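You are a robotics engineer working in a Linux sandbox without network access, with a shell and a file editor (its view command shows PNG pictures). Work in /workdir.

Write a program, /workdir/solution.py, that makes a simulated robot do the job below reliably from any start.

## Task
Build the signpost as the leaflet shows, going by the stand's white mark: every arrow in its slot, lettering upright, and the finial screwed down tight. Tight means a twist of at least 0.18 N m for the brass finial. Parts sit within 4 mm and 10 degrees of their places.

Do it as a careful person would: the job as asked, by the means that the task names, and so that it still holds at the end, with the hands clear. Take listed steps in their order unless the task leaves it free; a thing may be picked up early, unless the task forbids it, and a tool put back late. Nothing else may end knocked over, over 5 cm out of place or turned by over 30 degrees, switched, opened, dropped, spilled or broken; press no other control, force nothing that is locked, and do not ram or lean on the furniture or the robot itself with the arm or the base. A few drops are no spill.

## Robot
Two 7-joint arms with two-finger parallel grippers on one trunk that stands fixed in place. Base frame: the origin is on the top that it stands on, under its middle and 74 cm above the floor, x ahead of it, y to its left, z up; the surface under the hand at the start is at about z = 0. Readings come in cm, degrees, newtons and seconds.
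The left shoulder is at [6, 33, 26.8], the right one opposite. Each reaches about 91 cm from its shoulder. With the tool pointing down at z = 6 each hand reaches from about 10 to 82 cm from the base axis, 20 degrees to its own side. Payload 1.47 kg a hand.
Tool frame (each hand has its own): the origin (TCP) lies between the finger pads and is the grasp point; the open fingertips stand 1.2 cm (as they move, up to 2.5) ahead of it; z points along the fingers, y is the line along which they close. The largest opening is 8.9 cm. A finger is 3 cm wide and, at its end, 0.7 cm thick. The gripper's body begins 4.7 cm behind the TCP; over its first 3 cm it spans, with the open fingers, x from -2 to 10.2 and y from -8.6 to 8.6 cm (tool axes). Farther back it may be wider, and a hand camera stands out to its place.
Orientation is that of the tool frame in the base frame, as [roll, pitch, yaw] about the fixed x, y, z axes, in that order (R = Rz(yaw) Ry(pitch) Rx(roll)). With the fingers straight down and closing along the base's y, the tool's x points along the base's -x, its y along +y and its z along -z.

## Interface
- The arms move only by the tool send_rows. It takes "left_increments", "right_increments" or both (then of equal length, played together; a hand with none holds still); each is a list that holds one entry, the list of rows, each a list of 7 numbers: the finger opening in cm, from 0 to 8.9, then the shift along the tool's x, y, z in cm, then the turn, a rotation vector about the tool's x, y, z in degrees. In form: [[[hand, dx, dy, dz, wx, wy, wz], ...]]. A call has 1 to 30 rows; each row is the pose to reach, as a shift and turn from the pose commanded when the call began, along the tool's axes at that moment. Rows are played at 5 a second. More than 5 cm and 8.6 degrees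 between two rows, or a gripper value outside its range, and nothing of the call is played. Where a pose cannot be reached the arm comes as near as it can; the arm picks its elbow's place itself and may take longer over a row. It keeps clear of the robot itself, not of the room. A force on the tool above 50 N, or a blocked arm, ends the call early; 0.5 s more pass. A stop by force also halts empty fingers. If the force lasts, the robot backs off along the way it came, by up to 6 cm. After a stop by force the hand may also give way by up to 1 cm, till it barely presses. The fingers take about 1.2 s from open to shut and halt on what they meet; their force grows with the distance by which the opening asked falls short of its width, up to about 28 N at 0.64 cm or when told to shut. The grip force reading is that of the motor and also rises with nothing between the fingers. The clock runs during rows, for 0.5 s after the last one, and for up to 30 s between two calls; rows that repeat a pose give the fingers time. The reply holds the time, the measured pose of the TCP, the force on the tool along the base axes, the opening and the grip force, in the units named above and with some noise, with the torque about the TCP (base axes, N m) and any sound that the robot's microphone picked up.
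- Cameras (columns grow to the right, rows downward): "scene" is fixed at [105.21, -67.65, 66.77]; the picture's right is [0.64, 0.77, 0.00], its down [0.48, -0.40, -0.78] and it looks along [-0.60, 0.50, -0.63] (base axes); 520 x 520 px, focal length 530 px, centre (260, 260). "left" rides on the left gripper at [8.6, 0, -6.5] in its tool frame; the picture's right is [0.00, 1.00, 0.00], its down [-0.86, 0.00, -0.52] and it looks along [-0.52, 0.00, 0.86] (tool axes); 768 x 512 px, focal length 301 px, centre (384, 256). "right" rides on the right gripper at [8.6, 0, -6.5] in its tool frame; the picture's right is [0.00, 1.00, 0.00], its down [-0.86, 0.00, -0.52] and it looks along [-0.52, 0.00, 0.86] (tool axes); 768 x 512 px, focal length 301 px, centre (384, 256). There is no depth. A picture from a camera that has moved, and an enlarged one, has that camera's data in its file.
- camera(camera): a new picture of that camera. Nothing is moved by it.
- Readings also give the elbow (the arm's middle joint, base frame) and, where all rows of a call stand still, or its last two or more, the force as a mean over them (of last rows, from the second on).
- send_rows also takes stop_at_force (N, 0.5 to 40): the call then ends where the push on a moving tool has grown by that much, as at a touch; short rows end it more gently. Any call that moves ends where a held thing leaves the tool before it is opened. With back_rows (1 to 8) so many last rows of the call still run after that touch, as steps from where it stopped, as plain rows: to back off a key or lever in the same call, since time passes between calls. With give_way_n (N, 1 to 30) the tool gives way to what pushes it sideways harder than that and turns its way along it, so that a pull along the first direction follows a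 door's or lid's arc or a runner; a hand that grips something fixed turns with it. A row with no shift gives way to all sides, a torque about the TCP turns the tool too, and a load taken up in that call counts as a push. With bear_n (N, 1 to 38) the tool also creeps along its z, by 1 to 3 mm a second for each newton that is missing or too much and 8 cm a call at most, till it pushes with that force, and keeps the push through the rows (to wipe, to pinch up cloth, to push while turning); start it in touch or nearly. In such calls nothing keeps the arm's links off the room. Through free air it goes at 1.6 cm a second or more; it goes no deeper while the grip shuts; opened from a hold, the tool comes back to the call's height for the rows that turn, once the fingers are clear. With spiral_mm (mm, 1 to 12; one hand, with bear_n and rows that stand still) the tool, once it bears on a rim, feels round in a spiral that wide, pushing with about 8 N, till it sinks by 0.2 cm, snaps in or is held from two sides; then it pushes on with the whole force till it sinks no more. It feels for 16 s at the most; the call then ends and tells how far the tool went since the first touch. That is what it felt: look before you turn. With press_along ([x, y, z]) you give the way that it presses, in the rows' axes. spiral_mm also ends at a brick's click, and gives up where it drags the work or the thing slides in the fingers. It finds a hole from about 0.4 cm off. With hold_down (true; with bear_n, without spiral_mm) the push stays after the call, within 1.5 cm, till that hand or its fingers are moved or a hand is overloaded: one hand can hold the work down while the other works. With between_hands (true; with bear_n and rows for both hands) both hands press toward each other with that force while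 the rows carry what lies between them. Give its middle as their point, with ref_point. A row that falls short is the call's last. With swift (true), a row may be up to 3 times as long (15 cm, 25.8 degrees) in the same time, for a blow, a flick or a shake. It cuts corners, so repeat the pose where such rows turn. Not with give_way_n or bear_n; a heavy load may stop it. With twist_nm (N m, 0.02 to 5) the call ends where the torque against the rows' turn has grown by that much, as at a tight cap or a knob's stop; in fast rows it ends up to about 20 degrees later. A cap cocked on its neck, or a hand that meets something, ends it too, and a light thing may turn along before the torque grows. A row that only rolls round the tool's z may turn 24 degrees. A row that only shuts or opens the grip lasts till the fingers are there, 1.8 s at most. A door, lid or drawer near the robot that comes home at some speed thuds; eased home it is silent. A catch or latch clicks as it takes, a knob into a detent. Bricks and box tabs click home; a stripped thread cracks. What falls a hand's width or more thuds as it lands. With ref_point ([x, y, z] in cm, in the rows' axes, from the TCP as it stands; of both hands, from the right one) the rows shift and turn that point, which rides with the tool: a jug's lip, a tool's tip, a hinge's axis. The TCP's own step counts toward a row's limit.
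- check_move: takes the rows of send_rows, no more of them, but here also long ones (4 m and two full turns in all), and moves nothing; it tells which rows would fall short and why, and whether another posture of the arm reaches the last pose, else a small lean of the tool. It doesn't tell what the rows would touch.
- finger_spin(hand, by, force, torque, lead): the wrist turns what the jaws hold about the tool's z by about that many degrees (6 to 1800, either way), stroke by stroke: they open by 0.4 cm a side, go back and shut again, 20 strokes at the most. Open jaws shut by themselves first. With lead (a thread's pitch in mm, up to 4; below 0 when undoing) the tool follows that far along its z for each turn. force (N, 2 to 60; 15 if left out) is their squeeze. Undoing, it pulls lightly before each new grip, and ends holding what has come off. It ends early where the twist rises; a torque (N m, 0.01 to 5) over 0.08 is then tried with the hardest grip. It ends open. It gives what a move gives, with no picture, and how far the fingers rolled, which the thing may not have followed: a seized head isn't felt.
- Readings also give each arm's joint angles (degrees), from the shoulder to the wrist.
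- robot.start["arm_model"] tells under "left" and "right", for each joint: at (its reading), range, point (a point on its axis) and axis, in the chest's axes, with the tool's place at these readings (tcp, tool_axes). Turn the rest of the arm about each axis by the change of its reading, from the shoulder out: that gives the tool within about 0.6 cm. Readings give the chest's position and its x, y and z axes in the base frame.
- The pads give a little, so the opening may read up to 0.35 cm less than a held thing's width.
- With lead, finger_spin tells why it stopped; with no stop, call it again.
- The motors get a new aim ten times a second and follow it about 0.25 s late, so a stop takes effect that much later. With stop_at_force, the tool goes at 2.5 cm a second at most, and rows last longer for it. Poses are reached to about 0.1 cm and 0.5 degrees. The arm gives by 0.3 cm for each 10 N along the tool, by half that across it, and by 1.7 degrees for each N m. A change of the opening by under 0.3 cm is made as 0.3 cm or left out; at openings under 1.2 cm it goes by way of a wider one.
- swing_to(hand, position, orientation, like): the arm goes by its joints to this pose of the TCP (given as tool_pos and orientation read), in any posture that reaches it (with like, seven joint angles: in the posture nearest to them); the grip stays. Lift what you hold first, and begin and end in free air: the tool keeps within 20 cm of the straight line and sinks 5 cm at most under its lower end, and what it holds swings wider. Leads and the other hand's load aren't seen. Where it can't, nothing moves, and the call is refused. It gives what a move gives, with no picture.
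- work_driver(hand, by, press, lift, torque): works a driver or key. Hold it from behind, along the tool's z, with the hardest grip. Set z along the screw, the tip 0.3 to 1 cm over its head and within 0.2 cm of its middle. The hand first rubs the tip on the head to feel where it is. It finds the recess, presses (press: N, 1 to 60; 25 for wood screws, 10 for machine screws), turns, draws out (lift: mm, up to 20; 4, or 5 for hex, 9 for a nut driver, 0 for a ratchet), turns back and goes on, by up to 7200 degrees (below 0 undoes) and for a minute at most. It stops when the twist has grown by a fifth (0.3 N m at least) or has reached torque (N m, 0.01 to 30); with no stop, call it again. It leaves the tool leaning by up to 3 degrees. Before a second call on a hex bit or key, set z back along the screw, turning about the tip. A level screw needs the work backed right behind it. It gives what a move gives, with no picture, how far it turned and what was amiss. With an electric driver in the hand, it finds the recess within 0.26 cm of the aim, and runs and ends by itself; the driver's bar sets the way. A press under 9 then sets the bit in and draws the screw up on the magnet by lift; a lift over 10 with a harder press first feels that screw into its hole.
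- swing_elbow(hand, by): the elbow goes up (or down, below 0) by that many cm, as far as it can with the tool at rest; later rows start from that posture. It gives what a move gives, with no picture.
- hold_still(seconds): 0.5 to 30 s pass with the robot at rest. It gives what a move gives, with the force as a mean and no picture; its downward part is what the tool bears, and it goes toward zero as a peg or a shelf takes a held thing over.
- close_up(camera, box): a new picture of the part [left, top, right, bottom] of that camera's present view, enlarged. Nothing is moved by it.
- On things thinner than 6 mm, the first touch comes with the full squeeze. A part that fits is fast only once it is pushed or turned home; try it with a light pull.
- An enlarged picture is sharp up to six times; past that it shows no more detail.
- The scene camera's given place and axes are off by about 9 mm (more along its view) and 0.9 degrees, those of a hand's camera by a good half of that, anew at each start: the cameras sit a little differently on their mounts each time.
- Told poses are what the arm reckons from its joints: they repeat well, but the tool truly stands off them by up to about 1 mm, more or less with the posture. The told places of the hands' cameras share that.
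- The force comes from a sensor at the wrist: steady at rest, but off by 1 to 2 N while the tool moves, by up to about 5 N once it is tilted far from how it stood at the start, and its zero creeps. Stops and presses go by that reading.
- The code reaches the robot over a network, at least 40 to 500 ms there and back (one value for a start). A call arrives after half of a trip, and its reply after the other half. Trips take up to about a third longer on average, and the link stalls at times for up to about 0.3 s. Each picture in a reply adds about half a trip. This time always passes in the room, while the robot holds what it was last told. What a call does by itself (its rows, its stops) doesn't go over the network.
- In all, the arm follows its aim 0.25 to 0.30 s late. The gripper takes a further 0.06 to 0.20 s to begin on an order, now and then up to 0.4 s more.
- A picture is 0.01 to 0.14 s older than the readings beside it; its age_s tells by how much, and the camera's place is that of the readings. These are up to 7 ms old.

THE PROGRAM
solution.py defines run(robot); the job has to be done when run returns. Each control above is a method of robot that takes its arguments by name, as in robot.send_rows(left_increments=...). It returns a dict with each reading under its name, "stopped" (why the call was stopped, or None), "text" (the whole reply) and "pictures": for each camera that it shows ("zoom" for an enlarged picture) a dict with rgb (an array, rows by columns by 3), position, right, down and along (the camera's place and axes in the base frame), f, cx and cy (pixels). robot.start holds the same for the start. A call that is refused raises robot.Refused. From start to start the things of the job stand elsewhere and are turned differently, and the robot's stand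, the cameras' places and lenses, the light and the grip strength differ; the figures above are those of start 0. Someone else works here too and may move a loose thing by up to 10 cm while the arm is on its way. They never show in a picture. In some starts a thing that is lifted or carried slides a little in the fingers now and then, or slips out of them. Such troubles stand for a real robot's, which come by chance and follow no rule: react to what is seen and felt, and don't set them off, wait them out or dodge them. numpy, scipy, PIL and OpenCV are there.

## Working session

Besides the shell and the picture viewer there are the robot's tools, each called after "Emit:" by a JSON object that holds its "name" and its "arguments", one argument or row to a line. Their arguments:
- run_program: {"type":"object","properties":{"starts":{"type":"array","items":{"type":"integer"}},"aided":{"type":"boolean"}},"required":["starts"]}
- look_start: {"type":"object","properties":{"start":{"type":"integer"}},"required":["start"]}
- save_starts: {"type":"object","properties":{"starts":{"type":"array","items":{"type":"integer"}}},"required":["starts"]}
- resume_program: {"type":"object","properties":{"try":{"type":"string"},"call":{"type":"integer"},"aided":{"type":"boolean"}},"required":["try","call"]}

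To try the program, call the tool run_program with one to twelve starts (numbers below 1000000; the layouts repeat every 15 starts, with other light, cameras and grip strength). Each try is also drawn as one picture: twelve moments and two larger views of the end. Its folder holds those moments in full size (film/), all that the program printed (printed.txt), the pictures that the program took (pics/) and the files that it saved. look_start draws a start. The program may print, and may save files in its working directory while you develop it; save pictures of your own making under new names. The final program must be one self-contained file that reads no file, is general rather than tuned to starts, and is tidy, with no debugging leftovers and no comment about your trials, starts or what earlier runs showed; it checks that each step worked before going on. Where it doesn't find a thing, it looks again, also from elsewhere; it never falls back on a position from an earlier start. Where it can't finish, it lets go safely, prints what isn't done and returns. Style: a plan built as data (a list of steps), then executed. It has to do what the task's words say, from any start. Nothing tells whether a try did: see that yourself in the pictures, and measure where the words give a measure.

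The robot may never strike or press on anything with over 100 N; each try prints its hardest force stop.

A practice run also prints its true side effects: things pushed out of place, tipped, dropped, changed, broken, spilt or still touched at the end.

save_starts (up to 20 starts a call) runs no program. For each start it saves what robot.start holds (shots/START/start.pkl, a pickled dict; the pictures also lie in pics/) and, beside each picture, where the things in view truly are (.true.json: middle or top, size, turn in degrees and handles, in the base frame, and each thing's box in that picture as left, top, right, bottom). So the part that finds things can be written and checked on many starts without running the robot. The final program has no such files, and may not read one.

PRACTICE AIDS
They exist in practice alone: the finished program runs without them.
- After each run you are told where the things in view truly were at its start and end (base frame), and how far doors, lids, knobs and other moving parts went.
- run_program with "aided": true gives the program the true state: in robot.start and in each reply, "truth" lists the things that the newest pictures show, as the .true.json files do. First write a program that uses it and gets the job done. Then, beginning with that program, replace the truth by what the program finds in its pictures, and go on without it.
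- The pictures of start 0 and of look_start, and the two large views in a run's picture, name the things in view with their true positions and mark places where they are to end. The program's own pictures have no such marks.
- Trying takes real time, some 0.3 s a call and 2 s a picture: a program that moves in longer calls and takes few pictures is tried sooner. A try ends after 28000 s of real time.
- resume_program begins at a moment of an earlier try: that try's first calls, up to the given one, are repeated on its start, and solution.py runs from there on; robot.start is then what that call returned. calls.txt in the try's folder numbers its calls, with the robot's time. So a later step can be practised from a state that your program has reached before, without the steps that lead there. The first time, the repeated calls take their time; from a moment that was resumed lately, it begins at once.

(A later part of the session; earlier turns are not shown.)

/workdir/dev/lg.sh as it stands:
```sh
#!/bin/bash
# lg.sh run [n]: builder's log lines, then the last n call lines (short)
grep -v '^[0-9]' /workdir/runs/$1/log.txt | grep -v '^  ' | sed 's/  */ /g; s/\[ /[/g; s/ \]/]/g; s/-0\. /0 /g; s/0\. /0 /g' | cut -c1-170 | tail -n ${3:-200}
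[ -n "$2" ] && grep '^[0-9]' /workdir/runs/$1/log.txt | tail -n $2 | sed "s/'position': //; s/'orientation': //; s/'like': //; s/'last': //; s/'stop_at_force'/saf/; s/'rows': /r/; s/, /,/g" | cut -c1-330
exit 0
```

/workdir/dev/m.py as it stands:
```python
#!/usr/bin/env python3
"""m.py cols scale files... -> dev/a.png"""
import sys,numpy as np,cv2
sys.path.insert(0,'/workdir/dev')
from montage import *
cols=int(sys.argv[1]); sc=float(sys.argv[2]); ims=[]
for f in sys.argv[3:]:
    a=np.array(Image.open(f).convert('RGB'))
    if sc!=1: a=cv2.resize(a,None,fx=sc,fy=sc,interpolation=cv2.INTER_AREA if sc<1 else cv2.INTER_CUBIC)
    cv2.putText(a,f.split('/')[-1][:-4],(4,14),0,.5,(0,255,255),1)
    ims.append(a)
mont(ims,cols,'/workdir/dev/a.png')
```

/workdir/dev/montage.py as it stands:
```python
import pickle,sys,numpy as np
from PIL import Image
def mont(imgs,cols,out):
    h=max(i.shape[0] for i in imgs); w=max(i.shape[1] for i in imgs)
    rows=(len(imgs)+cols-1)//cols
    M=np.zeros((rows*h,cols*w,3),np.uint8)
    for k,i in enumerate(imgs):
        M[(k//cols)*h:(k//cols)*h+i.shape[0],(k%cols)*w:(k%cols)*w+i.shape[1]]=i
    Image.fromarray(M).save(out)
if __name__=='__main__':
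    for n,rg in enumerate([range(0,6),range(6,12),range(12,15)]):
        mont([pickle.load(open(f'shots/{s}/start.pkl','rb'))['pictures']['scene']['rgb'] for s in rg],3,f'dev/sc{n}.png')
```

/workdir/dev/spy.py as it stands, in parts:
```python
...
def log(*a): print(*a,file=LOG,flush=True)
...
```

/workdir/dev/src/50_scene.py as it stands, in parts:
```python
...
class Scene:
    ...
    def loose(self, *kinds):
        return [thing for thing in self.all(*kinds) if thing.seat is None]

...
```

Emit:
{"name": "run_program", "arguments": {
  "starts": [8,9,10,11,12,13]
}}

```text
start 8: the program ran to its end; ended at 2760 s after 1244 calls; force stops 0; side effects: none; picture: runs/021_start8/film.png
truly, at the start (base frame, cm): signpost stand middle [43.2, -12.5, 11.6], turned 177.0 degrees; post collar middle [62.2, -21.2, 3.7], turned 135.0 degrees; slotted block middle [55.9, -27.6, 3.4], turned 139.0 degrees; slotted block middle [36.0, 9.6, 3.4], turned -83.0 degrees; slotted block middle [49.5, -33.9, 3.4], turned 132.0 degrees; slotted block middle [26.0, 0.6, 3.4], turned -15.0 degrees; arrow sign middle [23.8, 12.0, 3.0], turned 135.0 degrees; arrow sign middle [68.1, -32.3, 3.0], turned 135.0 degrees; arrow sign middle [16.4, 4.6, 3.0], turned 135.0 degrees; arrow sign middle [60.7, -39.6, 3.0], turned 135.0 degrees; arrow sign middle [27.5, 15.7, 3.0], turned 135.0 degrees; arrow sign middle [71.8, -28.6, 3.0], turned 135.0 degrees; arrow sign middle [58.3, -44.8, 3.0], turned 111.0 degrees; arrow sign middle [20.1, 8.3, 3.0], turned 135.0 degrees; arrow sign middle [64.4, -35.9, 3.0], turned 135.0 degrees; brass finial middle [15.9, -1.2, 3.0], turned -148.0 degrees
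truly, at the end (base frame, cm): signpost stand middle [43.2, -12.6, 11.6], turned 176.0 degrees; post collar middle [43.2, -12.6, 5.4], turned -4.0 degrees; slotted block middle [43.2, -12.5, 12.5], turned -96.0 degrees; slotted block middle [43.1, -12.6, 15.9], turned 176.0 degrees; slotted block middle [43.2, -12.5, 19.3], turned -94.0 degrees; slotted block middle [43.2, -12.6, 9.1], turned -94.0 degrees; arrow sign middle [36.9, -12.1, 9.2], turned 176.0 degrees; arrow sign middle [49.5, -13.0, 9.2], turned -4.0 degrees; arrow sign middle [43.7, -6.2, 9.2], turned 86.0 degrees; arrow sign middle [42.5, -18.8, 12.6], turned -96.0 degrees; arrow sign middle [49.5, -13.1, 12.6], turned -6.0 degrees; arrow sign middle [36.8, -12.1, 16.0], turned 176.0 degrees; arrow sign middle [43.6, -6.3, 16.0], turned 86.0 degrees; arrow sign middle [49.5, -13.0, 19.4], turned -4.0 degrees; arrow sign middle [36.9, -12.1, 19.4], turned 176.0 degrees; post roof middle [43.1, -12.6, 21.7], turned 70.0 degrees
block at 9.1 cm: the right arm was stopped: stopped in row 3 (right hand): the force on the tool changed by as much as was asked; the commanded pose now lies on the row's line, as far along as the tool got
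block at 9.1 cm: the block won't go into its place
red arrow at 9.3 cm: the right arm can't get to [23. 13.  5.]
red arrow at 9.3 cm: the right arm can't get to [21. 14.  5.]
block at 12.5 cm: the right arm was stopped: stopped in row 6 (right hand): the held thing left the tool; the commanded pose is now the measured one
block at 12.5 cm: the block won't go into its place
block at 12.5 cm: the block won't go into its place
block at 12.5 cm: the block won't go into its place
block at 12.5 cm: the block won't go into its place
block at 12.5 cm: the block won't go into its place
orange arrow at 12.7 cm: the orange arrow won't go into its place
block at 15.9 cm: the block won't go into its place
block at 15.9 cm: the block won't go into its place
block at 15.9 cm: the block won't go into its place
block at 15.9 cm: the block won't go into its place
block at 15.9 cm: the right arm was stopped: stopped (right hand): the held thing left the tool; the commanded pose is now the measured one
pink arrow at 19.5 cm: the pink arrow won't go into its place
roof at 21.7 cm: the roof won't go into its place
the finial bears a twist of 0.28 N m

start 9: the program ran to its end; ended at 1636 s after 685 calls; force stops 0; side effects: post purple is still touched; picture: runs/021_start9/film.png
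truly, at the start (base frame, cm): signpost stand middle [44.2, -10.0, 11.6], turned -139.0 degrees; post collar middle [63.5, -25.1, 3.7], turned -96.0 degrees; slotted block middle [55.9, -27.6, 3.4], turned 139.0 degrees; slotted block middle [37.0, 7.4, 3.4], turned 37.0 degrees; slotted block middle [51.2, -34.3, 3.4], turned 130.0 degrees; slotted block middle [29.3, 2.9, 3.4], turned 117.0 degrees; arrow sign middle [19.9, 15.8, 3.0], turned 120.0 degrees; arrow sign middle [68.1, -32.3, 3.0], turned 135.0 degrees; arrow sign middle [16.4, 4.6, 3.0], turned 135.0 degrees; arrow sign middle [60.7, -39.6, 3.0], turned 135.0 degrees; arrow sign middle [24.8, 19.2, 3.0], turned -55.0 degrees; arrow sign middle [75.4, -35.7, 2.5], turned -35.0 degrees; arrow sign middle [57.1, -43.3, 3.0], turned 135.0 degrees; arrow sign middle [20.1, 8.3, 3.0], turned 135.0 degrees; arrow sign middle [64.4, -35.9, 3.0], turned 135.0 degrees; post roof middle [22.5, -8.2, 2.4], turned -12.0 degrees
truly, at the end (base frame, cm): signpost stand middle [44.2, -10.2, 11.6], turned -140.0 degrees; post collar middle [44.2, -10.2, 5.4], turned 130.0 degrees; slotted block middle [44.2, -10.2, 15.9], turned 43.0 degrees; slotted block middle [44.2, -10.2, 9.1], turned 130.0 degrees; slotted block middle [51.2, -34.3, 3.4], turned 130.0 degrees; slotted block middle [44.2, -10.2, 12.5], turned 128.0 degrees; arrow sign middle [39.4, -14.3, 9.2], turned -140.0 degrees; arrow sign middle [49.0, -6.1, 9.2], turned 40.0 degrees; arrow sign middle [40.1, -5.3, 9.2], turned 130.0 degrees; arrow sign middle [48.1, -15.1, 12.6], turned -52.0 degrees; arrow sign middle [49.1, -6.2, 12.6], turned 38.0 degrees; arrow sign middle [53.0, -38.3, 42.3], turned -135.0 degrees; arrow sign middle [39.9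, -5.5, 16.0], turned 133.0 degrees; arrow sign middle [20.1, 8.3, 3.0], turned 135.0 degrees; arrow sign middle [64.4, -35.9, 3.0], turned 135.0 degrees; post roof middle [22.5, -8.2, 2.4], turned -12.0 degrees
yellow arrow at 9.3 cm: the yellow arrow won't go into its place
blue arrow at 9.3 cm: the blue arrow won't go into its place
red arrow at 9.3 cm: the right arm can't get to [21. 14.  5.]
red arrow at 9.3 cm: the right arm can't get to [21. 14.  5.]
red arrow at 9.3 cm: the red arrow won't go into its place
red arrow at 9.3 cm: the red arrow won't go into its place
purple arrow at 16.1 cm: the purple arrow won't go into its place
purple arrow at 16.1 cm: the right arm was stopped: stopped in row 2 (right hand): the force on the tool changed by as much as was asked; the commanded pose now lies on the row's line, as far along as the tool got
purple arrow at 16.1 cm: the purple arrow can't be put in its place as it is held
purple arrow at 16.1 cm: the right arm was stopped: stopped in row 3 (right hand): the force on the tool changed by as much as was asked; the commanded pose now lies on the row's line, as far along as the tool got
purple arrow at 16.1 cm: the purple arrow can't be put in its place as it is held
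purple arrow at 16.1 cm: there is no way to set the purple arrow down
purple arrow at 16.1 cm: the purple arrow can't be put in its place as it is held
NOT DONE purple arrow at 16.1 cm
there is no way to set the purple arrow down

start 10: the program ran to its end; ended at 1233 s after 576 calls; force stops 1, the hardest at 155 N; side effects: none; picture: runs/021_start10/film.png
truly, at the start (base frame, cm): signpost stand middle [43.2, -11.3, 11.6], turned 91.0 degrees; post collar middle [62.2, -21.2, 3.7], turned 135.0 degrees; slotted block middle [55.9, -27.6, 3.4], turned 139.0 degrees; slotted block middle [38.6, 7.2, 3.4], turned 126.0 degrees; slotted block middle [49.5, -33.9, 3.4], turned 132.0 degrees; slotted block middle [30.3, -0.1, 3.4], turned 135.0 degrees; arrow sign middle [24.3, 11.4, 3.0], turned 135.0 degrees; arrow sign middle [68.1, -32.3, 3.0], turned 135.0 degrees; arrow sign middle [13.5, 8.4, 3.0], turned -38.0 degrees; arrow sign middle [60.7, -39.6, 3.0], turned 135.0 degrees; arrow sign middle [28.8, 11.9, 3.0], turned 127.0 degrees; arrow sign middle [78.2, -28.7, 2.6], turned -89.0 degrees; arrow sign middle [57.1, -43.3, 3.0], turned 135.0 degrees; arrow sign middle [20.1, 8.1, 3.0], turned -31.0 degrees; arrow sign middle [64.4, -35.9, 3.0], turned 135.0 degrees; post roof middle [18.0, -11.9, 1.6], turned -79.0 degrees
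truly, at the end (base frame, cm): signpost stand middle [43.2, -11.3, 11.6], turned 91.0 degrees; post collar middle [43.2, -11.3, 5.4], turned 1.0 degrees; slotted block middle [55.9, -27.6, 3.4], turned 139.0 degrees; slotted block middle [43.2, -11.3, 9.1], turned 90.0 degrees; slotted block middle [49.5, -33.9, 3.4], turned 132.0 degrees; slotted block middle [25.7, -1.6, 3.4], turned 0.0 degrees; arrow sign middle [66.9, -26.8, 3.0], turned -150.0 degrees; arrow sign middle [43.2, -17.6, 9.2], turned -90.0 degrees; arrow sign middle [49.5, -11.3, 9.2], turned 0.0 degrees; arrow sign middle [60.7, -39.6, 3.0], turned 135.0 degrees; arrow sign middle [28.8, 11.9, 3.0], turned 127.0 degrees; arrow sign middle [80.4, -28.9, 0.6], turned -79.0 degrees; arrow sign middle [57.1, -43.3, 3.0], turned 135.0 degrees; arrow sign middle [20.1, 8.1, 3.0], turned -31.0 degrees; arrow sign middle [64.4, -35.9, 3.0], turned 135.0 degrees; post roof middle [18.0, -11.9, 1.6], turned -79.0 degrees
collar at 5.4 cm: the right arm was stopped: stopped (right hand): the force on the tool passed its limit at 155 N (the readings are from after the stop); the commanded pose is now the measured one
collar at 5.4 cm: the right arm was stopped: stopped (right hand): the arm was blocked; the commanded pose is now the measured one
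collar at 5.4 cm: the right arm was stopped: stopped (right hand): the arm was blocked (hand on something outside); the commanded pose is now the measured one
collar at 5.4 cm: the right arm was stopped: stopped (right hand): the arm was blocked (hand on something outside); the commanded pose is now the measured one
collar at 5.4 cm: the right arm was stopped: stopped (right hand): the arm was blocked; the commanded pose is now the measured one
collar at 5.4 cm: the right arm was stopped: stopped (right hand): the arm was blocked; the commanded pose is now the measured one
block at 9.1 cm: the block won't go into its place
block at 9.1 cm: the block won't go into its place
red arrow at 9.3 cm: the right arm can't get to [23. 13.  5.]
red arrow at 9.3 cm: the right arm can't get to [22. 14.  5.]
red arrow at 9.3 cm: the purple arrow is not where it was
red arrow at 9.3 cm: the red arrow won't go into its place
red arrow at 9.3 cm: the red arrow won't go into its place
red arrow at 9.3 cm: the red arrow won't go into its place
red arrow at 9.3 cm: the red arrow won't go into its place
NOT DONE red arrow at 9.3 cm

start 11: the program ran to its end; ended at 1071 s after 435 calls; force stops 0; side effects: none; picture: runs/021_start11/film.png
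truly, at the start (base frame, cm): signpost stand middle [44.6, -11.0, 11.6], turned 130.0 degrees; post collar middle [67.1, -26.7, 3.7], turned 56.0 degrees; slotted block middle [55.1, -27.3, 3.4], turned 139.0 degrees; slotted block middle [34.6, 6.4, 3.4], turned 130.0 degrees; slotted block middle [48.7, -33.7, 3.4], turned 132.0 degrees; slotted block middle [28.3, 0.0, 3.4], turned 141.0 degrees; arrow sign middle [24.8, 6.1, 3.0], turned -149.0 degrees; arrow sign middle [67.2, -32.1, 3.0], turned 135.0 degrees; arrow sign middle [16.4, 4.6, 3.0], turned 135.0 degrees; arrow sign middle [59.9, -39.4, 3.0], turned 135.0 degrees; arrow sign middle [78.9, -30.3, 0.6], turned -90.0 degrees; arrow sign middle [55.0, -41.4, 3.0], turned 134.0 degrees; arrow sign middle [17.1, 10.2, 3.0], turned -37.0 degrees; arrow sign middle [63.6, -35.8, 3.0], turned 135.0 degrees; post roof middle [21.9, -6.4, 2.4], turned 135.0 degrees; brass finial middle [9.5, 5.6, 3.0], turned 49.0 degrees
truly, at the end (base frame, cm): signpost stand middle [44.5, -11.0, 11.6], turned 130.0 degrees; post collar middle [44.5, -11.0, 5.4], turned 41.0 degrees; slotted block middle [33.0, -15.1, 1.7], turned 75.0 degrees; slotted block middle [34.6, 6.4, 3.4], turned 130.0 degrees; slotted block middle [48.7, -33.7, 3.4], turned 132.0 degrees; slotted block middle [28.3, 0.0, 3.4], turned 141.0 degrees; arrow sign middle [38.5, -27.8, 1.3], turned 0.0 degrees; arrow sign middle [26.8, -13.5, 1.3], turned 166.0 degrees; arrow sign middle [34.7, -9.0, 1.3], turned 73.0 degrees; arrow sign middle [59.9, -39.4, 3.0], turned 135.0 degrees; arrow sign middle [24.8, 20.3, 3.0], turned 130.0 degrees; arrow sign middle [78.9, -30.3, 0.6], turned -90.0 degrees; arrow sign middle [55.0, -41.4, 3.0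], turned 134.0 degrees; arrow sign middle [17.1, 10.2, 3.0], turned -37.0 degrees; arrow sign middle [63.6, -35.8, 3.0], turned 135.0 degrees; post roof middle [21.9, -6.4, 2.4], turned 135.0 degrees
collar at 5.4 cm: the collar won't go into its place
red arrow at 9.3 cm: the finial is not where it was
red arrow at 9.3 cm: the red arrow won't go into its place
red arrow at 9.3 cm: the red arrow finds nothing to stand on
red arrow at 9.3 cm: the red arrow won't go into its place
red arrow at 9.3 cm: the red arrow finds nothing to stand on
red arrow at 9.3 cm: the red arrow won't go into its place
red arrow at 9.3 cm: the stand is not where it was
NOT DONE red arrow at 9.3 cm

start 12: the program ran to its end; ended at 770 s after 345 calls; force stops 0; side effects: post blue is still touched; picture: runs/021_start12/film.png
truly, at the start (base frame, cm): signpost stand middle [44.7, -11.4, 11.6], turned 105.0 degrees; post collar middle [61.2, -23.5, 3.7], turned 123.0 degrees; slotted block middle [56.0, -27.4, 3.4], turned 137.0 degrees; slotted block middle [38.0, 6.0, 3.4], turned -169.0 degrees; slotted block middle [49.4, -33.5, 3.4], turned 130.0 degrees; slotted block middle [28.3, 0.0, 3.4], turned 141.0 degrees; arrow sign middle [22.1, 13.4, 3.0], turned 136.0 degrees; arrow sign middle [68.0, -32.7, 3.0], turned 133.0 degrees; arrow sign middle [16.4, 4.6, 3.0], turned 135.0 degrees; arrow sign middle [59.6, -37.1, 3.0], turned 131.0 degrees; arrow sign middle [27.5, 15.7, 3.0], turned 135.0 degrees; arrow sign middle [73.4, -26.9, 3.0], turned -178.0 degrees; arrow sign middle [54.8, -42.2, 3.0], turned -23.0 degrees; arrow sign middle [20.1, 8.3, 3.0], turned 135.0 degrees; arrow sign middle [64.2, -36.2, 3.0], turned 133.0 degrees; post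 roof middle [21.9, -6.4, 2.4], turned 135.0 degrees
truly, at the end (base frame, cm): signpost stand middle [44.7, -11.4, 11.6], turned 105.0 degrees; post collar middle [44.6, -11.3, 5.4], turned 105.0 degrees; slotted block middle [56.0, -27.4, 3.4], turned 137.0 degrees; slotted block middle [44.6, -11.3, 9.1], turned -165.0 degrees; slotted block middle [49.4, -33.5, 3.4], turned 130.0 degrees; slotted block middle [28.3, 0.0, 3.4], turned 141.0 degrees; arrow sign middle [22.1, 13.4, 3.0], turned 136.0 degrees; arrow sign middle [41.1, -27.1, 1.4], turned -30.0 degrees; arrow sign middle [50.8, -9.7, 9.1], turned 15.0 degrees; arrow sign middle [59.6, -37.1, 3.0], turned 131.0 degrees; arrow sign middle [27.5, 15.7, 3.0], turned 135.0 degrees; arrow sign middle [73.4, -26.9, 3.0], turned -178.0 degrees; arrow sign middle [54.8, -42.2, 3.0], turned -23.0 degrees; arrow sign middle [20.1, 8.3, 3.0], turned 135.0 degrees; arrow sign middle [64.2, -36.2, 3.0], turned 133.0 degrees; post roof middle [21.9, -6.4, 2.4], turned 135.0 degrees
collar at 5.4 cm: the collar won't go into its place
blue arrow at 9.3 cm: the blue arrow won't go into its place
blue arrow at 9.3 cm: the blue arrow finds nothing to stand on
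blue arrow at 9.3 cm: the blue arrow won't go into its place
blue arrow at 9.3 cm: the blue arrow finds nothing to stand on
blue arrow at 9.3 cm: the blue arrow won't go into its place
blue arrow at 9.3 cm: the blue arrow finds nothing to stand on
blue arrow at 9.3 cm: the blue arrow won't go into its place
NOT DONE blue arrow at 9.3 cm
the blue arrow finds nothing to stand on

start 13: the program ran to its end; ended at 268 s after 128 calls; force stops 1, the hardest at 168 N; side effects: none; picture: runs/021_start13/film.png
truly, at the start (base frame, cm): signpost stand middle [46.6, -12.6, 11.6], turned -54.0 degrees; post collar middle [62.2, -21.2, 3.7], turned 135.0 degrees; slotted block middle [59.1, -27.6, 3.4], turned -83.0 degrees; slotted block middle [37.0, 7.6, 3.4], turned 100.0 degrees; slotted block middle [49.5, -33.9, 3.4], turned 132.0 degrees; slotted block middle [29.7, -1.5, 3.4], turned -95.0 degrees; arrow sign middle [23.8, 12.0, 3.0], turned 135.0 degrees; arrow sign middle [68.1, -32.3, 3.0], turned 135.0 degrees; arrow sign middle [10.5, 6.9, 3.0], turned -145.0 degrees; arrow sign middle [60.7, -39.6, 3.0], turned 135.0 degrees; arrow sign middle [25.1, 18.3, 3.0], turned 150.0 degrees; arrow sign middle [76.8, -33.8, 2.6], turned 97.0 degrees; arrow sign middle [59.0, -47.2, 3.0], turned 103.0 degrees; arrow sign middle [20.1, 8.3, 3.0], turned 135.0 degrees; arrow sign middle [64.4, -35.9, 3.0], turned 135.0 degrees; post roof middle [21.9, -6.4, 2.4], turned 135.0 degrees
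truly, at the end (base frame, cm): signpost stand middle [46.6, -12.6, 11.6], turned -54.0 degrees; post collar middle [62.2, -21.2, 3.7], turned 135.0 degrees; slotted block middle [59.1, -27.6, 3.4], turned -83.0 degrees; slotted block middle [37.0, 7.6, 3.4], turned 100.0 degrees; slotted block middle [49.5, -33.9, 3.4], turned 132.0 degrees; slotted block middle [29.7, -1.5, 3.4], turned -95.0 degrees; arrow sign middle [23.8, 12.0, 3.0], turned 135.0 degrees; arrow sign middle [68.1, -32.3, 3.0], turned 135.0 degrees; arrow sign middle [10.5, 6.9, 3.0], turned -145.0 degrees; arrow sign middle [60.7, -39.6, 3.0], turned 135.0 degrees; arrow sign middle [25.1, 18.3, 3.0], turned 150.0 degrees; arrow sign middle [76.8, -33.8, 2.6], turned 97.0 degrees; arrow sign middle [59.0, -47.2, 3.0], turned 103.0 degrees; arrow sign middle [20.1, 8.3, 3.0], turned 135.0 degrees; arrow sign middle [64.4, -35.9, 3.0], turned 135.0 degrees; post roof middle [21.9, -6.4, 2.4], turned 135.0 degrees
collar at 5.4 cm: the right arm was stopped: stopped (right hand): the arm was blocked (forearm on something outside); the commanded pose is now the measured one
collar at 5.4 cm: the right arm was stopped: stopped (right hand): the arm was blocked; the commanded pose is now the measured one
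collar at 5.4 cm: the right arm was stopped: stopped (right hand): the force on the tool passed its limit at 168 N (the readings are from after the stop); the commanded pose is now the measured one
collar at 5.4 cm: the right arm was stopped: stopped (right hand): the arm was blocked (forearm on something outside); the commanded pose is now the measured one
collar at 5.4 cm: the right arm was stopped: stopped (right hand): the arm was blocked; the commanded pose is now the measured one
collar at 5.4 cm: the right arm was stopped: stopped (right hand): the arm was blocked (hand on something outside); the commanded pose is now the measured one
collar at 5.4 cm: the right arm was stopped: stopped (right hand): the arm was blocked (hand on something outside); the commanded pose is now the measured one
NOT DONE collar at 5.4 cm
the right arm was stopped: stopped (right hand): the arm was blocked (hand on something outside); the commanded pose is now the measured one
```

```bash
cd /workdir; for s in 10 13; do echo "## $s"; grep -v ' pic ' runs/021_start$s/log.txt | sed "s/'position': //; s/'orientation': //; s/'like': //; s/'last': //; s/'stop_at_force'/saf/; s/'rows': /r/; s/, /,/g; s/ T \[.*\] o [0-9.]* [0-9.]*//" | grep -m1 -B5 -A3 TROUBLE | cut -c1-300; done
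```

```text
## 10
58 swing_to right {[20.1,-21.0,41.0],[-180.0,31.7,-90.0],[-18.0,-63.6,2.5,135.9,35.7,113.3,85.9]} -> [20.04,-21.02,40.95] [-179.9,31.7,-89.8] F [0.4,0.1,0.1] 
60 swing_to right {[42.4,-19.7,43.9],[176.0,0.1,-68.4],[20.0,-10.0,0.0,92.0,0.0,102.0,88.4]} -> [42.44,-19.68,43.84] [175.8,0.1,-68.5] F [0.1,-0.1,-0.5] 
61 swing_to right {[24.3,5.8,36.4],[180.0,5.7,-30.0],[61.8,-9.5,-0.2,105.1,5.7,84.3,91.1]} -> [24.31,5.74,36.38] [-180.0,5.7,-30.1] F [0.0,0.0,-0.4] 
63 swing_to right {[-2.9,-21.2,33.0],[-135.8,-37.8,-10.8],[-105.0,-64.0,-38.4,141.1,-25.7,150.9,-127.9]} -> [-2.83,-21.27,33.08] [-136.0,-37.8,-10.7] F [0.2,-0.1,-0.3] 
65 swing_to right {[39.6,-52.4,43.9],[-176.0,-0.5,66.6],[-30.0,-10.0,0.0,92.0,0.0,102.0,-96.6]} -> [-5.05,-25.47,34.95] [-136.9,-31.8,-5.7] F [0.2,-0.2,-0.1] stopped (right hand): the force on the tool passed its limit at 155 N (the readings are from after the stop); the commanded pose is now the me
TROUBLE collar at 5.4 cm the right arm was stopped: stopped (right hand): the force on the tool passed its limit at 155 N (the readings are from after the stop); the commanded pose is now the measured one
66 send_rows right {r3,[8.9,0.0,0.0,-0.0,0.0,0.0,-0.0]} -> [-5.05,-25.49,34.94] [-136.9,-31.8,-5.6] F [0.2,-0.3,0.0] 
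67 swing_to right {[20.7,13.6,41.2],[173.3,-2.4,45.3],[75.8,5.8,0.4,79.7,-7.1,95.9,30.4]} -> [-5.04,-25.46,35.07] [-136.9,-31.9,-5.3] F [0.3,-0.1,-0.2] stopped (right hand): the arm was blocked; the commanded pose is now the measured one
TROUBLE collar at 5.4 cm the right arm was stopped: stopped (right hand): the arm was blocked; the commanded pose is now the measured one
## 13
41 swing_to right {[35.5,-54.2,41.0],[-180.0,31.7,-150.0],[-53.3,-27.6,-2.1,119.5,30.7,85.8,93.1]} -> [35.45,-54.26,41.02] [-179.7,31.7,-150.0] F [-0.1,0.0,-0.2] 
43 swing_to right {[60.8,-44.4,36.4],[180.0,5.7,-90.0],[-14.1,19.8,-0.3,68.8,5.7,92.8,75.9]} -> [60.87,-44.38,36.39] [180.0,5.6,-90.0] F [-0.3,0.0,-0.2] 
45 swing_to right {[59.1,-32.4,36.8],[180.0,5.7,-90.0],[-1.8,11.7,-0.3,79.6,5.8,88.9,87.9]} -> [59.08,-32.44,36.84] [-179.9,5.6,-90.0] F [-0.4,0.1,0.3] 
47 swing_to right {[59.1,-22.8,36.8],[180.0,5.7,90.0],[13.2,15.1,0.3,74.7,-5.7,91.5,-76.6]} -> [59.13,-22.83,36.82] [-180.0,5.9,90.1] F [-0.5,0.5,0.4] 
49 swing_to right {[-2.9,-21.2,33.1],[-135.8,-37.8,-10.8],[-105.0,-63.9,-38.5,140.9,-25.9,150.9,-128.1]} -> [0.58,-35.11,37.34] [-106.9,11.2,14.5] F [0.7,0.9,-0.1] stopped (right hand): the arm was blocked (forearm on something outside); the commanded pose is now the measured one
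TROUBLE collar at 5.4 cm the right arm was stopped: stopped (right hand): the arm was blocked (forearm on something outside); the commanded pose is now the measured one
50 send_rows right {r3,[8.9,0.0,0.0,0.0,-0.0,0.0,0.0]} -> [0.61,-35.16,37.33] [-106.8,11.2,14.6] F [0.6,0.3,0.0] 
51 swing_to right {[20.7,13.6,41.2],[173.3,-2.4,45.3],[75.8,5.8,0.4,79.7,-7.1,95.9,30.4]} -> [0.63,-35.22,37.29] [-106.8,11.3,14.7] F [0.6,0.3,0.1] stopped (right hand): the arm was blocked; the commanded pose is now the measured one
TROUBLE collar at 5.4 cm the right arm was stopped: stopped (right hand): the arm was blocked; the commanded pose is now the measured one
```

```bash
cd /workdir && python3 dev/m.py 4 0.75 $(ls runs/021_start10/film/* | head -2) $(ls runs/021_start13/film/* | sed -n '2p;4p;5p;6p;7p;12p')
```

```text
(no output)
```

View /workdir/dev/a.png

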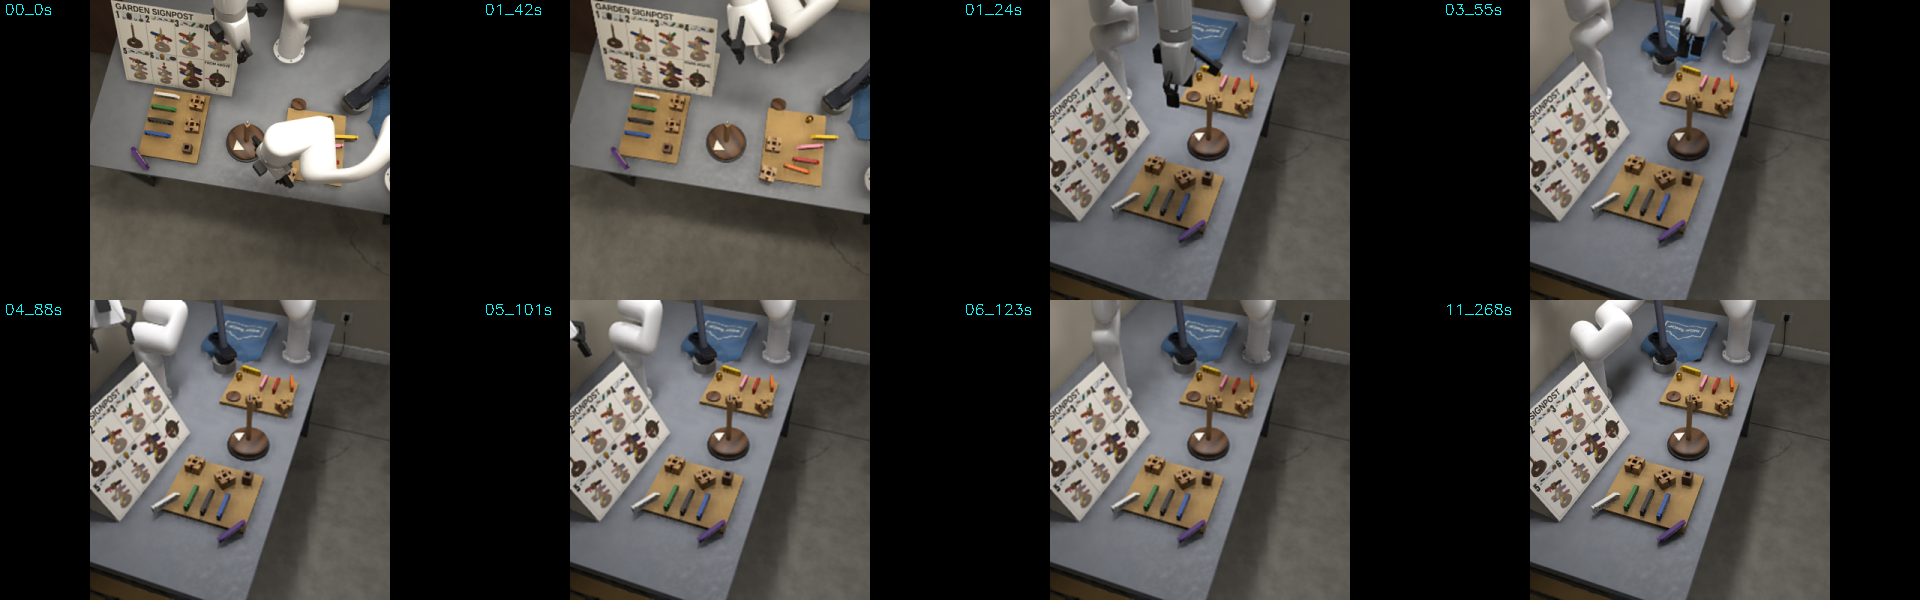

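```bash
cd /workdir && for s in 8 9 10 11 12; do grep -h SURVEY runs/021_start$s/log.txt | head -2 | cut -c1-250; grep -h '^grip' runs/021_start$s/log.txt | head -1; done; dev/lg.sh 021_start12 0 1000 | grep -v '^stand\|^####' | awk '/^====/{n++} n<=5' | cut -c1-150 | sed 's/ loose.*//' | head -90
```

```text
SURVEY lacks {} mirages []
SURVEY lacks {} mirages []
grip 3.0 3.0 24.5
SURVEY lacks {} mirages []
SURVEY lacks {} mirages []
grip 3.0 3.0 28.0
SURVEY lacks {'arrow': 1} mirages [('arrow', array([20.13,  8.22,  2.98]))]
SURVEY lacks {} mirages []
grip 3.0 3.0 27.5
SURVEY lacks {} mirages []
SURVEY lacks {} mirages []
grip 3.0 3.0 27.5
SURVEY lacks {} mirages []
SURVEY lacks {} mirages []
grip 2.99 3.0 22.1
SURVEY lacks {} mirages []
==== collar at 5.4 cm [61.18 -23.53 3.7] 2.681924932947454 right
sight collar 0.92 164 [0 -0.01 -0.01 -0.05 0.08 0.31]
grip 2.99 3.0 22.1
hold collar 0.94 52 [0 0.02 -0.01 -0.08 -0.04 0.06]
hold collar 0.98 52 [0 0.02 -0.01 -0.01 -0.04 -0.06]
hold collar 0.9 49 [0 0.02 -0.01 -0.02 -0.04 -0.06]
hold collar 0.94 43 [-0.01 0.02 0.04 -0.04 -0.05 -0.02]
socket 0.81 484 [-0.02 0.01 0 -0.03 0.01 0.]
hold collar 0.97 52 [0 0.02 -0.01 -0.01 -0.03 -0.04]
socket 0.83 607 [-0.02 0.01 0.01 -0.04 0 0.]
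RIM [0.09 0.01 -0.33 0.01 -0.16 0.12] [-0.6 0.2 -0.1]
socket 0.83 607 [-0.02 0.01 0.01 -0.04 0 0.]
hold collar 0.98 52 [0 0.02 -0.01 0 -0.05 -0.04]
socket 0.84 728 [-0.01 0.02 0.01 -0.05 0 -0.]
TROUBLE collar at 5.4 cm the collar won't go into its place
hold collar 0.8 53 [0 0.01 -0.01 -0.08 -0.02 0.01]
left collar 0.94 96 [0 -0.03 -0.02 -0.08 -0.03 -0.07]
==== collar at 5.4 cm [40.88 -26.54 1.98] 1.5223047128223894 right
sight collar 0.91 96 [0 -0.02 0 0.02 0.01 0.09]
grip 2.99 3.0 22.2
hold collar 0.91 32 [-0.01 0 0.06 0.03 -0.01 -0.03]
hold collar 0.98 32 [0.01 0 0 0.04 0.01 0.08]
hold collar 0.97 32 [0.01 0.01 -0.01 0.06 0.01 -0.03]
hold collar 0.98 32 [0.01 0.01 -0.01 0.09 0.02 -0.08]
socket 0.83 484 [-0.02 -0.01 0 -0.03 0.02 -0.03]
hold collar 0.99 32 [0.01 0.01 0 0.03 0.01 -0.04]
socket 0.84 606 [-0.02 0 0 -0.05 0.02 -0.04]
RIM [0.08 -0.04 -0.37 -0.14 0.04 0.17] [-0.8 0 -1.3]
socket 0.84 606 [-0.02 0 0 -0.05 0.02 -0.04]
hold collar 0.99 32 [0.01 0.01 0 0.01 0.01 -0.03]
socket 0.84 726 [-0.02 0.01 0 -0.06 0.02 -0.04]
RIM [-0.02 0.02 -0.3 -0.14 -0.05 -0.27] [-0.1 -0.3 -0.5]
hold collar 0.96 32 [0.01 0.01 0 0.05 0.01 -0.02]
FELT [0 -0.09 9.77 0.69 0.41 -0.4] [-0.5 -0.3 -0.8]
SEATED [0.05 -0.03 -0.04 0.86 0.37 -0.5] [-0.4 0.5 0.]
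left collar 0.89 86 [-0.03 -0.01 -0.01 -0.93 -0.44 0.14]
accept 0.89 0.06 0.4
==== block at 9.1 cm [38. 5.88 3.41] 1.954490217037391 right
sight block 0.88 221 [0 0.03 0.02 -0.08 0.02 0.06]
grip 5.0 5.0 21.3
hold block 0.85 59 [0.01 0.01 0.01 0.01 0 -0.01]
hold block 0.8 59 [0.01 0.02 0.01 0.05 0 -0.04]
hold block 0.83 59 [0.01 0.01 0.01 0.05 0 -0.07]
hold block 0.81 53 [0.01 0 0.01 -0.13 0 -0.01]
socket 0.81 484 [-0.02 -0.02 0.01 -0.01 0.02 -0.04]
hold block 0.78 59 [0.01 0.01 0.01 0.02 0.01 -0.03]
socket 0.82 601 [-0.02 -0.01 0.02 -0.02 0.03 -0.03]
RIM [0.02 -0.01 -0.36 0.02 -0.03 0.14] [-0.1 0.4 -1.6]
socket 0.82 601 [-0.02 -0.01 0.02 -0.02 0.03 -0.03]
hold block 0.77 59 [0.01 0.01 0.01 0.04 0 -0.01]
socket 0.82 718 [-0.01 0 0.02 -0.03 0.03 -0.02]
RIM [0.02 -0.01 -0.26 0.12 -0.02 0.11] [-0.5 0.5 -1.3]
hold block 0.83 59 [0.01 0.01 0.01 -0.05 0.01 -0.02]
FELT [0.02 -0.08 5.13 -0.02 -0.06 0.21] [-0.5 0.5 -0.6]
SEATED [0.02 -0.06 -0.04 0.02 -0.01 0.11] [-0.7 0.7 0.]
left block 0.9 167 [-0.04 0.06 0.06 -0.24 0.05 -0.2]
accept 0.9 0.04 0.2
==== yellow arrow at 9.3 cm [16.43 4.57 2.99] 3.3355730334537066 right
sight yellow arrow 0.86 217 [-0.01 -0.03 0 0.01 0.08 -0.03]
grip 1.21 1.2 21.8
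hold yellow arrow 0.87 59 [0.01 0.01 0 -0.01 -0.04 0.23]
hold yellow arrow 0.89 58 [0.01 0.01 0 -0.01 -0.02 0.17]
hold yellow arrow 0.9 59 [0.01 0.01 0 0 0.01 0.15]
hold yellow arrow 0.9 59 [0.01 0.01 0 0.01 0.04 0.15]
socket 0.9 207 [-0.01 0.03 0.01 0 0.02 -0.02]
hold yellow arrow 0.94 54 [0 0.01 -0.02 -0.01 0.07 0.18]
socket 0.9 207 [-0.01 0.03 0.01 -0.01 0.02 -0.04]
SEATED [0.05 0.05 -0.07 0 0.07 -0.12] [0.6 0.5 0.2]
left yellow arrow 0.92 77 [0.08 0.02 -0.05 0.09 1.38 0.17]
accept 0.92 0.16 1.4
==== blue arrow at 9.3 cm [68. -32.75 2.99] 1.9470962706763957 right
sight blue arrow 0.89 180 [0.03 0 0.01 0.04 0.01 0.05]
grip 1.21 1.2 21.8
hold blue arrow 0.94 25 [0.01 -0.05 0.01 0.05 -0.01 -0.01]
hold blue arrow 0.92 25 [0 -0.05 0.02 0.09 0 -0.06]
hold blue arrow 0.75 37 [0 0.01 0.01 0.42 0.01 -0.54]
hold blue arrow 0.77 34 [-0.01 0 0.01 0.44 0.04 -0.56]
SLID
socket 0.7 409 [0.08 0.07 0.02 0.01 0.03 0.09]
hold blue arrow 0.86 35 [0.05 0.02 -0.11 0.08 0.19 -0.11]
socket 0.71 519 [0.07 0.06 0.02 0.02 0.05 0.04]
TROUBLE blue arrow at 9.3 cm the blue arrow won't go into its place
hold blue arrow 0.88 32 [0 0 -0.04 -0.16 0.36 0.21]
TROUBLE blue arrow at 9.3 cm the blue arrow finds nothing to stand on
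SURVEY lacks {} mirages []
hold blue arrow 0.85 29 [0.06 -0.02 -0.13 -0.37 0.2 0.48]
hold blue arrow 0.87 28 [0.04 0.01 -0.06 0.03 -0.11 -0.05]
hold blue arrow 0.91 30 [-0.05 -0.01 0.06 -0.08 0 0.11]
socket 0.71 410 [0.06 0.08 0.01 0.01 0.04 -0.]
```

```bash
cd /workdir && cat > dev/ctx.sh <<'EOF'
#!/bin/bash
# ctx.sh run pattern before [nth] [after]
grep -v ' pic \|check_move' /workdir/runs/$1/log.txt | sed "s/'position': //; s/'orientation': //; s/'like': \[[^]]*\]//; s/'last': //; s/'stop_at_force'/saf/; s/'rows': /r/; s/, /,/g; s/ T \[[^]]*\]//; s/send_rows right//; s/ (right hand): the force on the tool changed.*//; s/ loose.*//; s/-0\.0\([],]\)/0\1/g; s/0\.0\([],]\)/0\1/g; s/  */ /g" | awk -v p="$2" -v b=$3 -v k=${4:-1} -v a=${5:-0} '{L[NR]=$0} $0~p{c++; if(c==k) n=NR} END{for(i=n-b;i<=n+a;i++) print L[i]}' | cut -c1-220
EOF
chmod +x dev/ctx.sh; dev/ctx.sh 021_start12 'finds nothing' 16; echo; dev/ctx.sh 021_start8 'left the tool' 5 1; dev/ctx.sh 021_start8 'left the tool' 7 3;  dev/ctx.sh 021_start8 'TROUBLE' 5 1; grep -h 'bear_n' runs/021_start{8,12}/log.txt | cut -d' ' -f1 | head -3; grep -h 'bear_n' runs/021_start{8,9,12}/log.txt | sed 's/.* o [0-9.]* [0-9.]*//' | cut -c1-200 | head -20
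```

```text
SLID
216 {r2,[0,0.92,4.34,0.72,0,0,0]} -> [46.24,-17.34,16.16] [179.9,-37.7,105.2] F [1.9,-0.7,-0.7] o 1.21 21.7 
socket 0.7 409 [0.08 0.07 0.02 0.01 0.03 0.09]
217 {saf: 7,r1,[0,0.14,0.02,-0.17,-0.2,0.42,0.23]} -> [46.22,-17.4,16.36] [179.7,-38.2,104.8] F [2.1,-0.8,-0.4] o 1.21 22.0 
hold blue arrow 0.86 35 [ 0.05 0.02 -0.11 0.08 0.19 -0.11]
socket 0.71 519 [0.07 0.06 0.02 0.02 0.05 0.04]
219 {saf: 7,r2,[0,-0.36,-0.03,0.49,-0.1,-0.19,0.15]} -> [46.27,-17.37,15.77] [179.8,-38.2,104.8] F [1.7,-0.9,-0.7] o 1.21 21.6 
220 {saf: 3,r10,[0,-0.68,0,0.87,0,0,0]} -> [46.24,-17.36,14.7] [179.8,-38.2,104.8] F [2.1,-0.7,-0.5] o 1.21 21.9 
TROUBLE blue arrow at 9.3 cm the blue arrow won't go into its place
221 {saf: 7,r6,[0,10.84,0,-13.95,0.37,-0.2,-0.44]} -> [46.19,-17.37,32.34] [179.8,-37.7,105.2] F [2.1,-0.9,-0.6] o 1.21 22.2 
222 swing_to right {[40.7,-27.2,33.0],[179.9,-37.9,149.6],} -> [40.64,-27.18,32.98] [179.8,-38.1,149.8] F [0.8,-1.6,-0.7] o 1.21 21.8 
stand 0.83 276 [-0.02 -0.03 -0. -0.01 -0.01 -0.15]
225 {saf: 7,r8,[0,-15.37,-0.04,19.71,0,0,0]} -> [40.66,-27.18,7.93] [179.8,-38.1,149.7] F [0.7,-1.1,-0.7] o 1.21 22.2 
hold blue arrow 0.88 32 [-0. -0. -0.04 -0.16 0.36 0.21]
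227 {saf: 7,r1,[0,-1.79,0.02,2.29,0.23,-0.17,-0.32]} -> [40.66,-27.13,5.05] [179.8,-37.4,150.2] F [1.0,-1.3,-0.9] o 1.21 22.2 
228 {saf: 3,r10,[0,-0.67,0,0.87,0,0,0]} -> [40.68,-27.14,3.96] [179.8,-37.4,150.2] F [0.8,-1.4,-0.6] o 1.21 21.6 
TROUBLE blue arrow at 9.3 cm the blue arrow finds nothing to stand on

305 {saf: 7,r6,[5.9,-9.15,0,15.85,0,0,0]} -> [50.6,-35.16,14.42] [-180,-30.1,132.3] F [0.9,-0.4,-0.5] o 5.88 0.1 
sight block 0.92 315 [-0.01 0.02 -0.01 0.02 0.01 0.01]
307 {saf: 7,r3,[5.9,-4.24,0.03,7.37,-0.01,0.01,-0.02]} -> [50.61,-35.14,5.97] [-180,-30.1,132.3] F [1.0,-0.4,-0.3] o 5.88 0.1 
308 {r3,[0,0,0,0,0,0,0]} -> [50.62,-35.15,5.99] [-180,-30,132.3] F [1.1,-0.3,-0.1] o 5.01 23.5 
grip 5.01 5.0 23.5
309 {r15,[0,13.4,-0.02,-23.22,0.01,-0.01,0.02]} -> [50.65,-35.17,14.88] [180,-29.8,132.3] F [1.2,-0.4,-0.5] o 1.92 1.4 stopped in row 6 (right hand): the held thing left the tool; the commanded pose is now the measured o
809 {saf: 7,r6,[5.9,-11.15,0,14.52,0,0,0]} -> [59.88,-25.45,13.75] [-179.8,-37.7,60] F [2.0,1.0,0.6] o 5.88 0.1 
sight block 0.89 314 [-0.01 -0.01 -0. -0. 0.05 -0.07]
811 {saf: 7,r4,[5.9,-5.18,0.01,6.74,-0.04,-0.05,0.05]} -> [59.92,-25.49,5.29] [-179.8,-37.7,60] F [2.0,1.1,0.7] o 5.88 0.0 
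812 {r3,[0,0,0,0,0,0,0]} -> [59.93,-25.49,5.31] [-179.9,-37.7,60] F [2.0,1.0,0.8] o 5.01 23.3 
grip 5.01 5.0 23.3
813 {r15,[0,16.32,-0.01,-21.27,0.04,0.05,-0.05]} -> [59.93,-25.51,32.14] [-179.9,-37.7,60] F [1.8,1.0,0.2] o 5.01 23.4 
hold block 0.95 141 [-0.02 0.01 0. -0.2 -0.01 0.14]
815 swing_to right {[43.2,-11.8,32.1],[180,-37.8,-93.2],} -> [57.59,-21.02,30.82] [-179.8,-37.6,51.5] F [1.3,3.3,0.4] o 2.37 1.2 stopped (right hand): the held thing left the tool; the commanded pose is now the measured 
100 swing_to right {[57.1,-26.1,31.5],[-180,37.5,49.2],} -> [57.06,-26.1,31.5] [-179.8,37.6,49.3] F [-0.6,0,-0.4] o 8.88 0.0 
103 {r3,[5.9,0,0,0,0,0,0]} -> [57.05,-26.1,31.49] [-179.8,37.6,49.4] F [-0.8,0.1,-0.4] o 5.88 0.1 
104 {saf: 7,r6,[5.9,11.15,0.01,14.52,0,0,0]} -> [57.06,-26.13,13.14] [-179.8,37.6,49.4] F [-0.4,0.1,-0.1] o 5.88 0.0 
sight block 0.87 207 [ 0.04 0.06 0.01 -0.04 0.03 0.1 ]
106 {saf: 7,r3,[5.9,5.22,0.04,6.7,-0.04,-0.04,-0.1]} -> [57.21,-26.06,5.98] [-179.8,37.6,49.4] F [-0.5,0.1,-0.2] o 5.88 0.1 stopped in row 3
TROUBLE block at 9.1 cm the right arm was stopped: stopped in row 3
85
88
91
 stopped in row 2 (right hand): it sank and bears again, or is held from two sides; the commanded pose is now the measured one
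 stopped in row 2 (right hand): it sank and bears again, or is held from two sides; the commanded pose is now the measured one
 stopped in row 2 (right hand): it sank and bears again, or is held from two sides; the commanded pose is now the measured one
 stopped in row 2 (right hand): it sank and bears again, or is held from two sides; the commanded pose is now the measured one
 
 stopped in row 2 (right hand): it sank and bears again, or is held from two sides; the commanded pose is now the measured one
 stopped in row 2 (right hand): it sank and bears again, or is held from two sides; the commanded pose is now the measured one
 stopped in row 2 (right hand): it sank and bears again, or is held from two sides; the commanded pose is now the measured one
 stopped in row 2 (right hand): it sank and bears again, or is held from two sides; the commanded pose is now the measured one
 stopped in row 2 (right hand): it sank and bears again, or is held from two sides; the commanded pose is now the measured one
 
 stopped in row 2 (right hand): it sank and bears again, or is held from two sides; the commanded pose is now the measured one
 stopped in row 2 (right hand): it sank and bears again, or is held from two sides; the commanded pose is now the measured one
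 
 stopped in row 2 (right hand): it sank and bears again, or is held from two sides; the commanded pose is now the measured one
 stopped in row 2 (right hand): it sank and bears again, or is held from two sides; the commanded pose is now the measured one
 stopped in row 2 (right hand): it sank and bears again, or is held from two sides; the commanded pose is now the measured one
 stopped in row 2 (right hand): it sank and bears again, or is held from two sides; the commanded pose is now the measured one
 stopped in row 2 (right hand): it sank and bears again, or is held from two sides; the commanded pose is now the measured one
 
```

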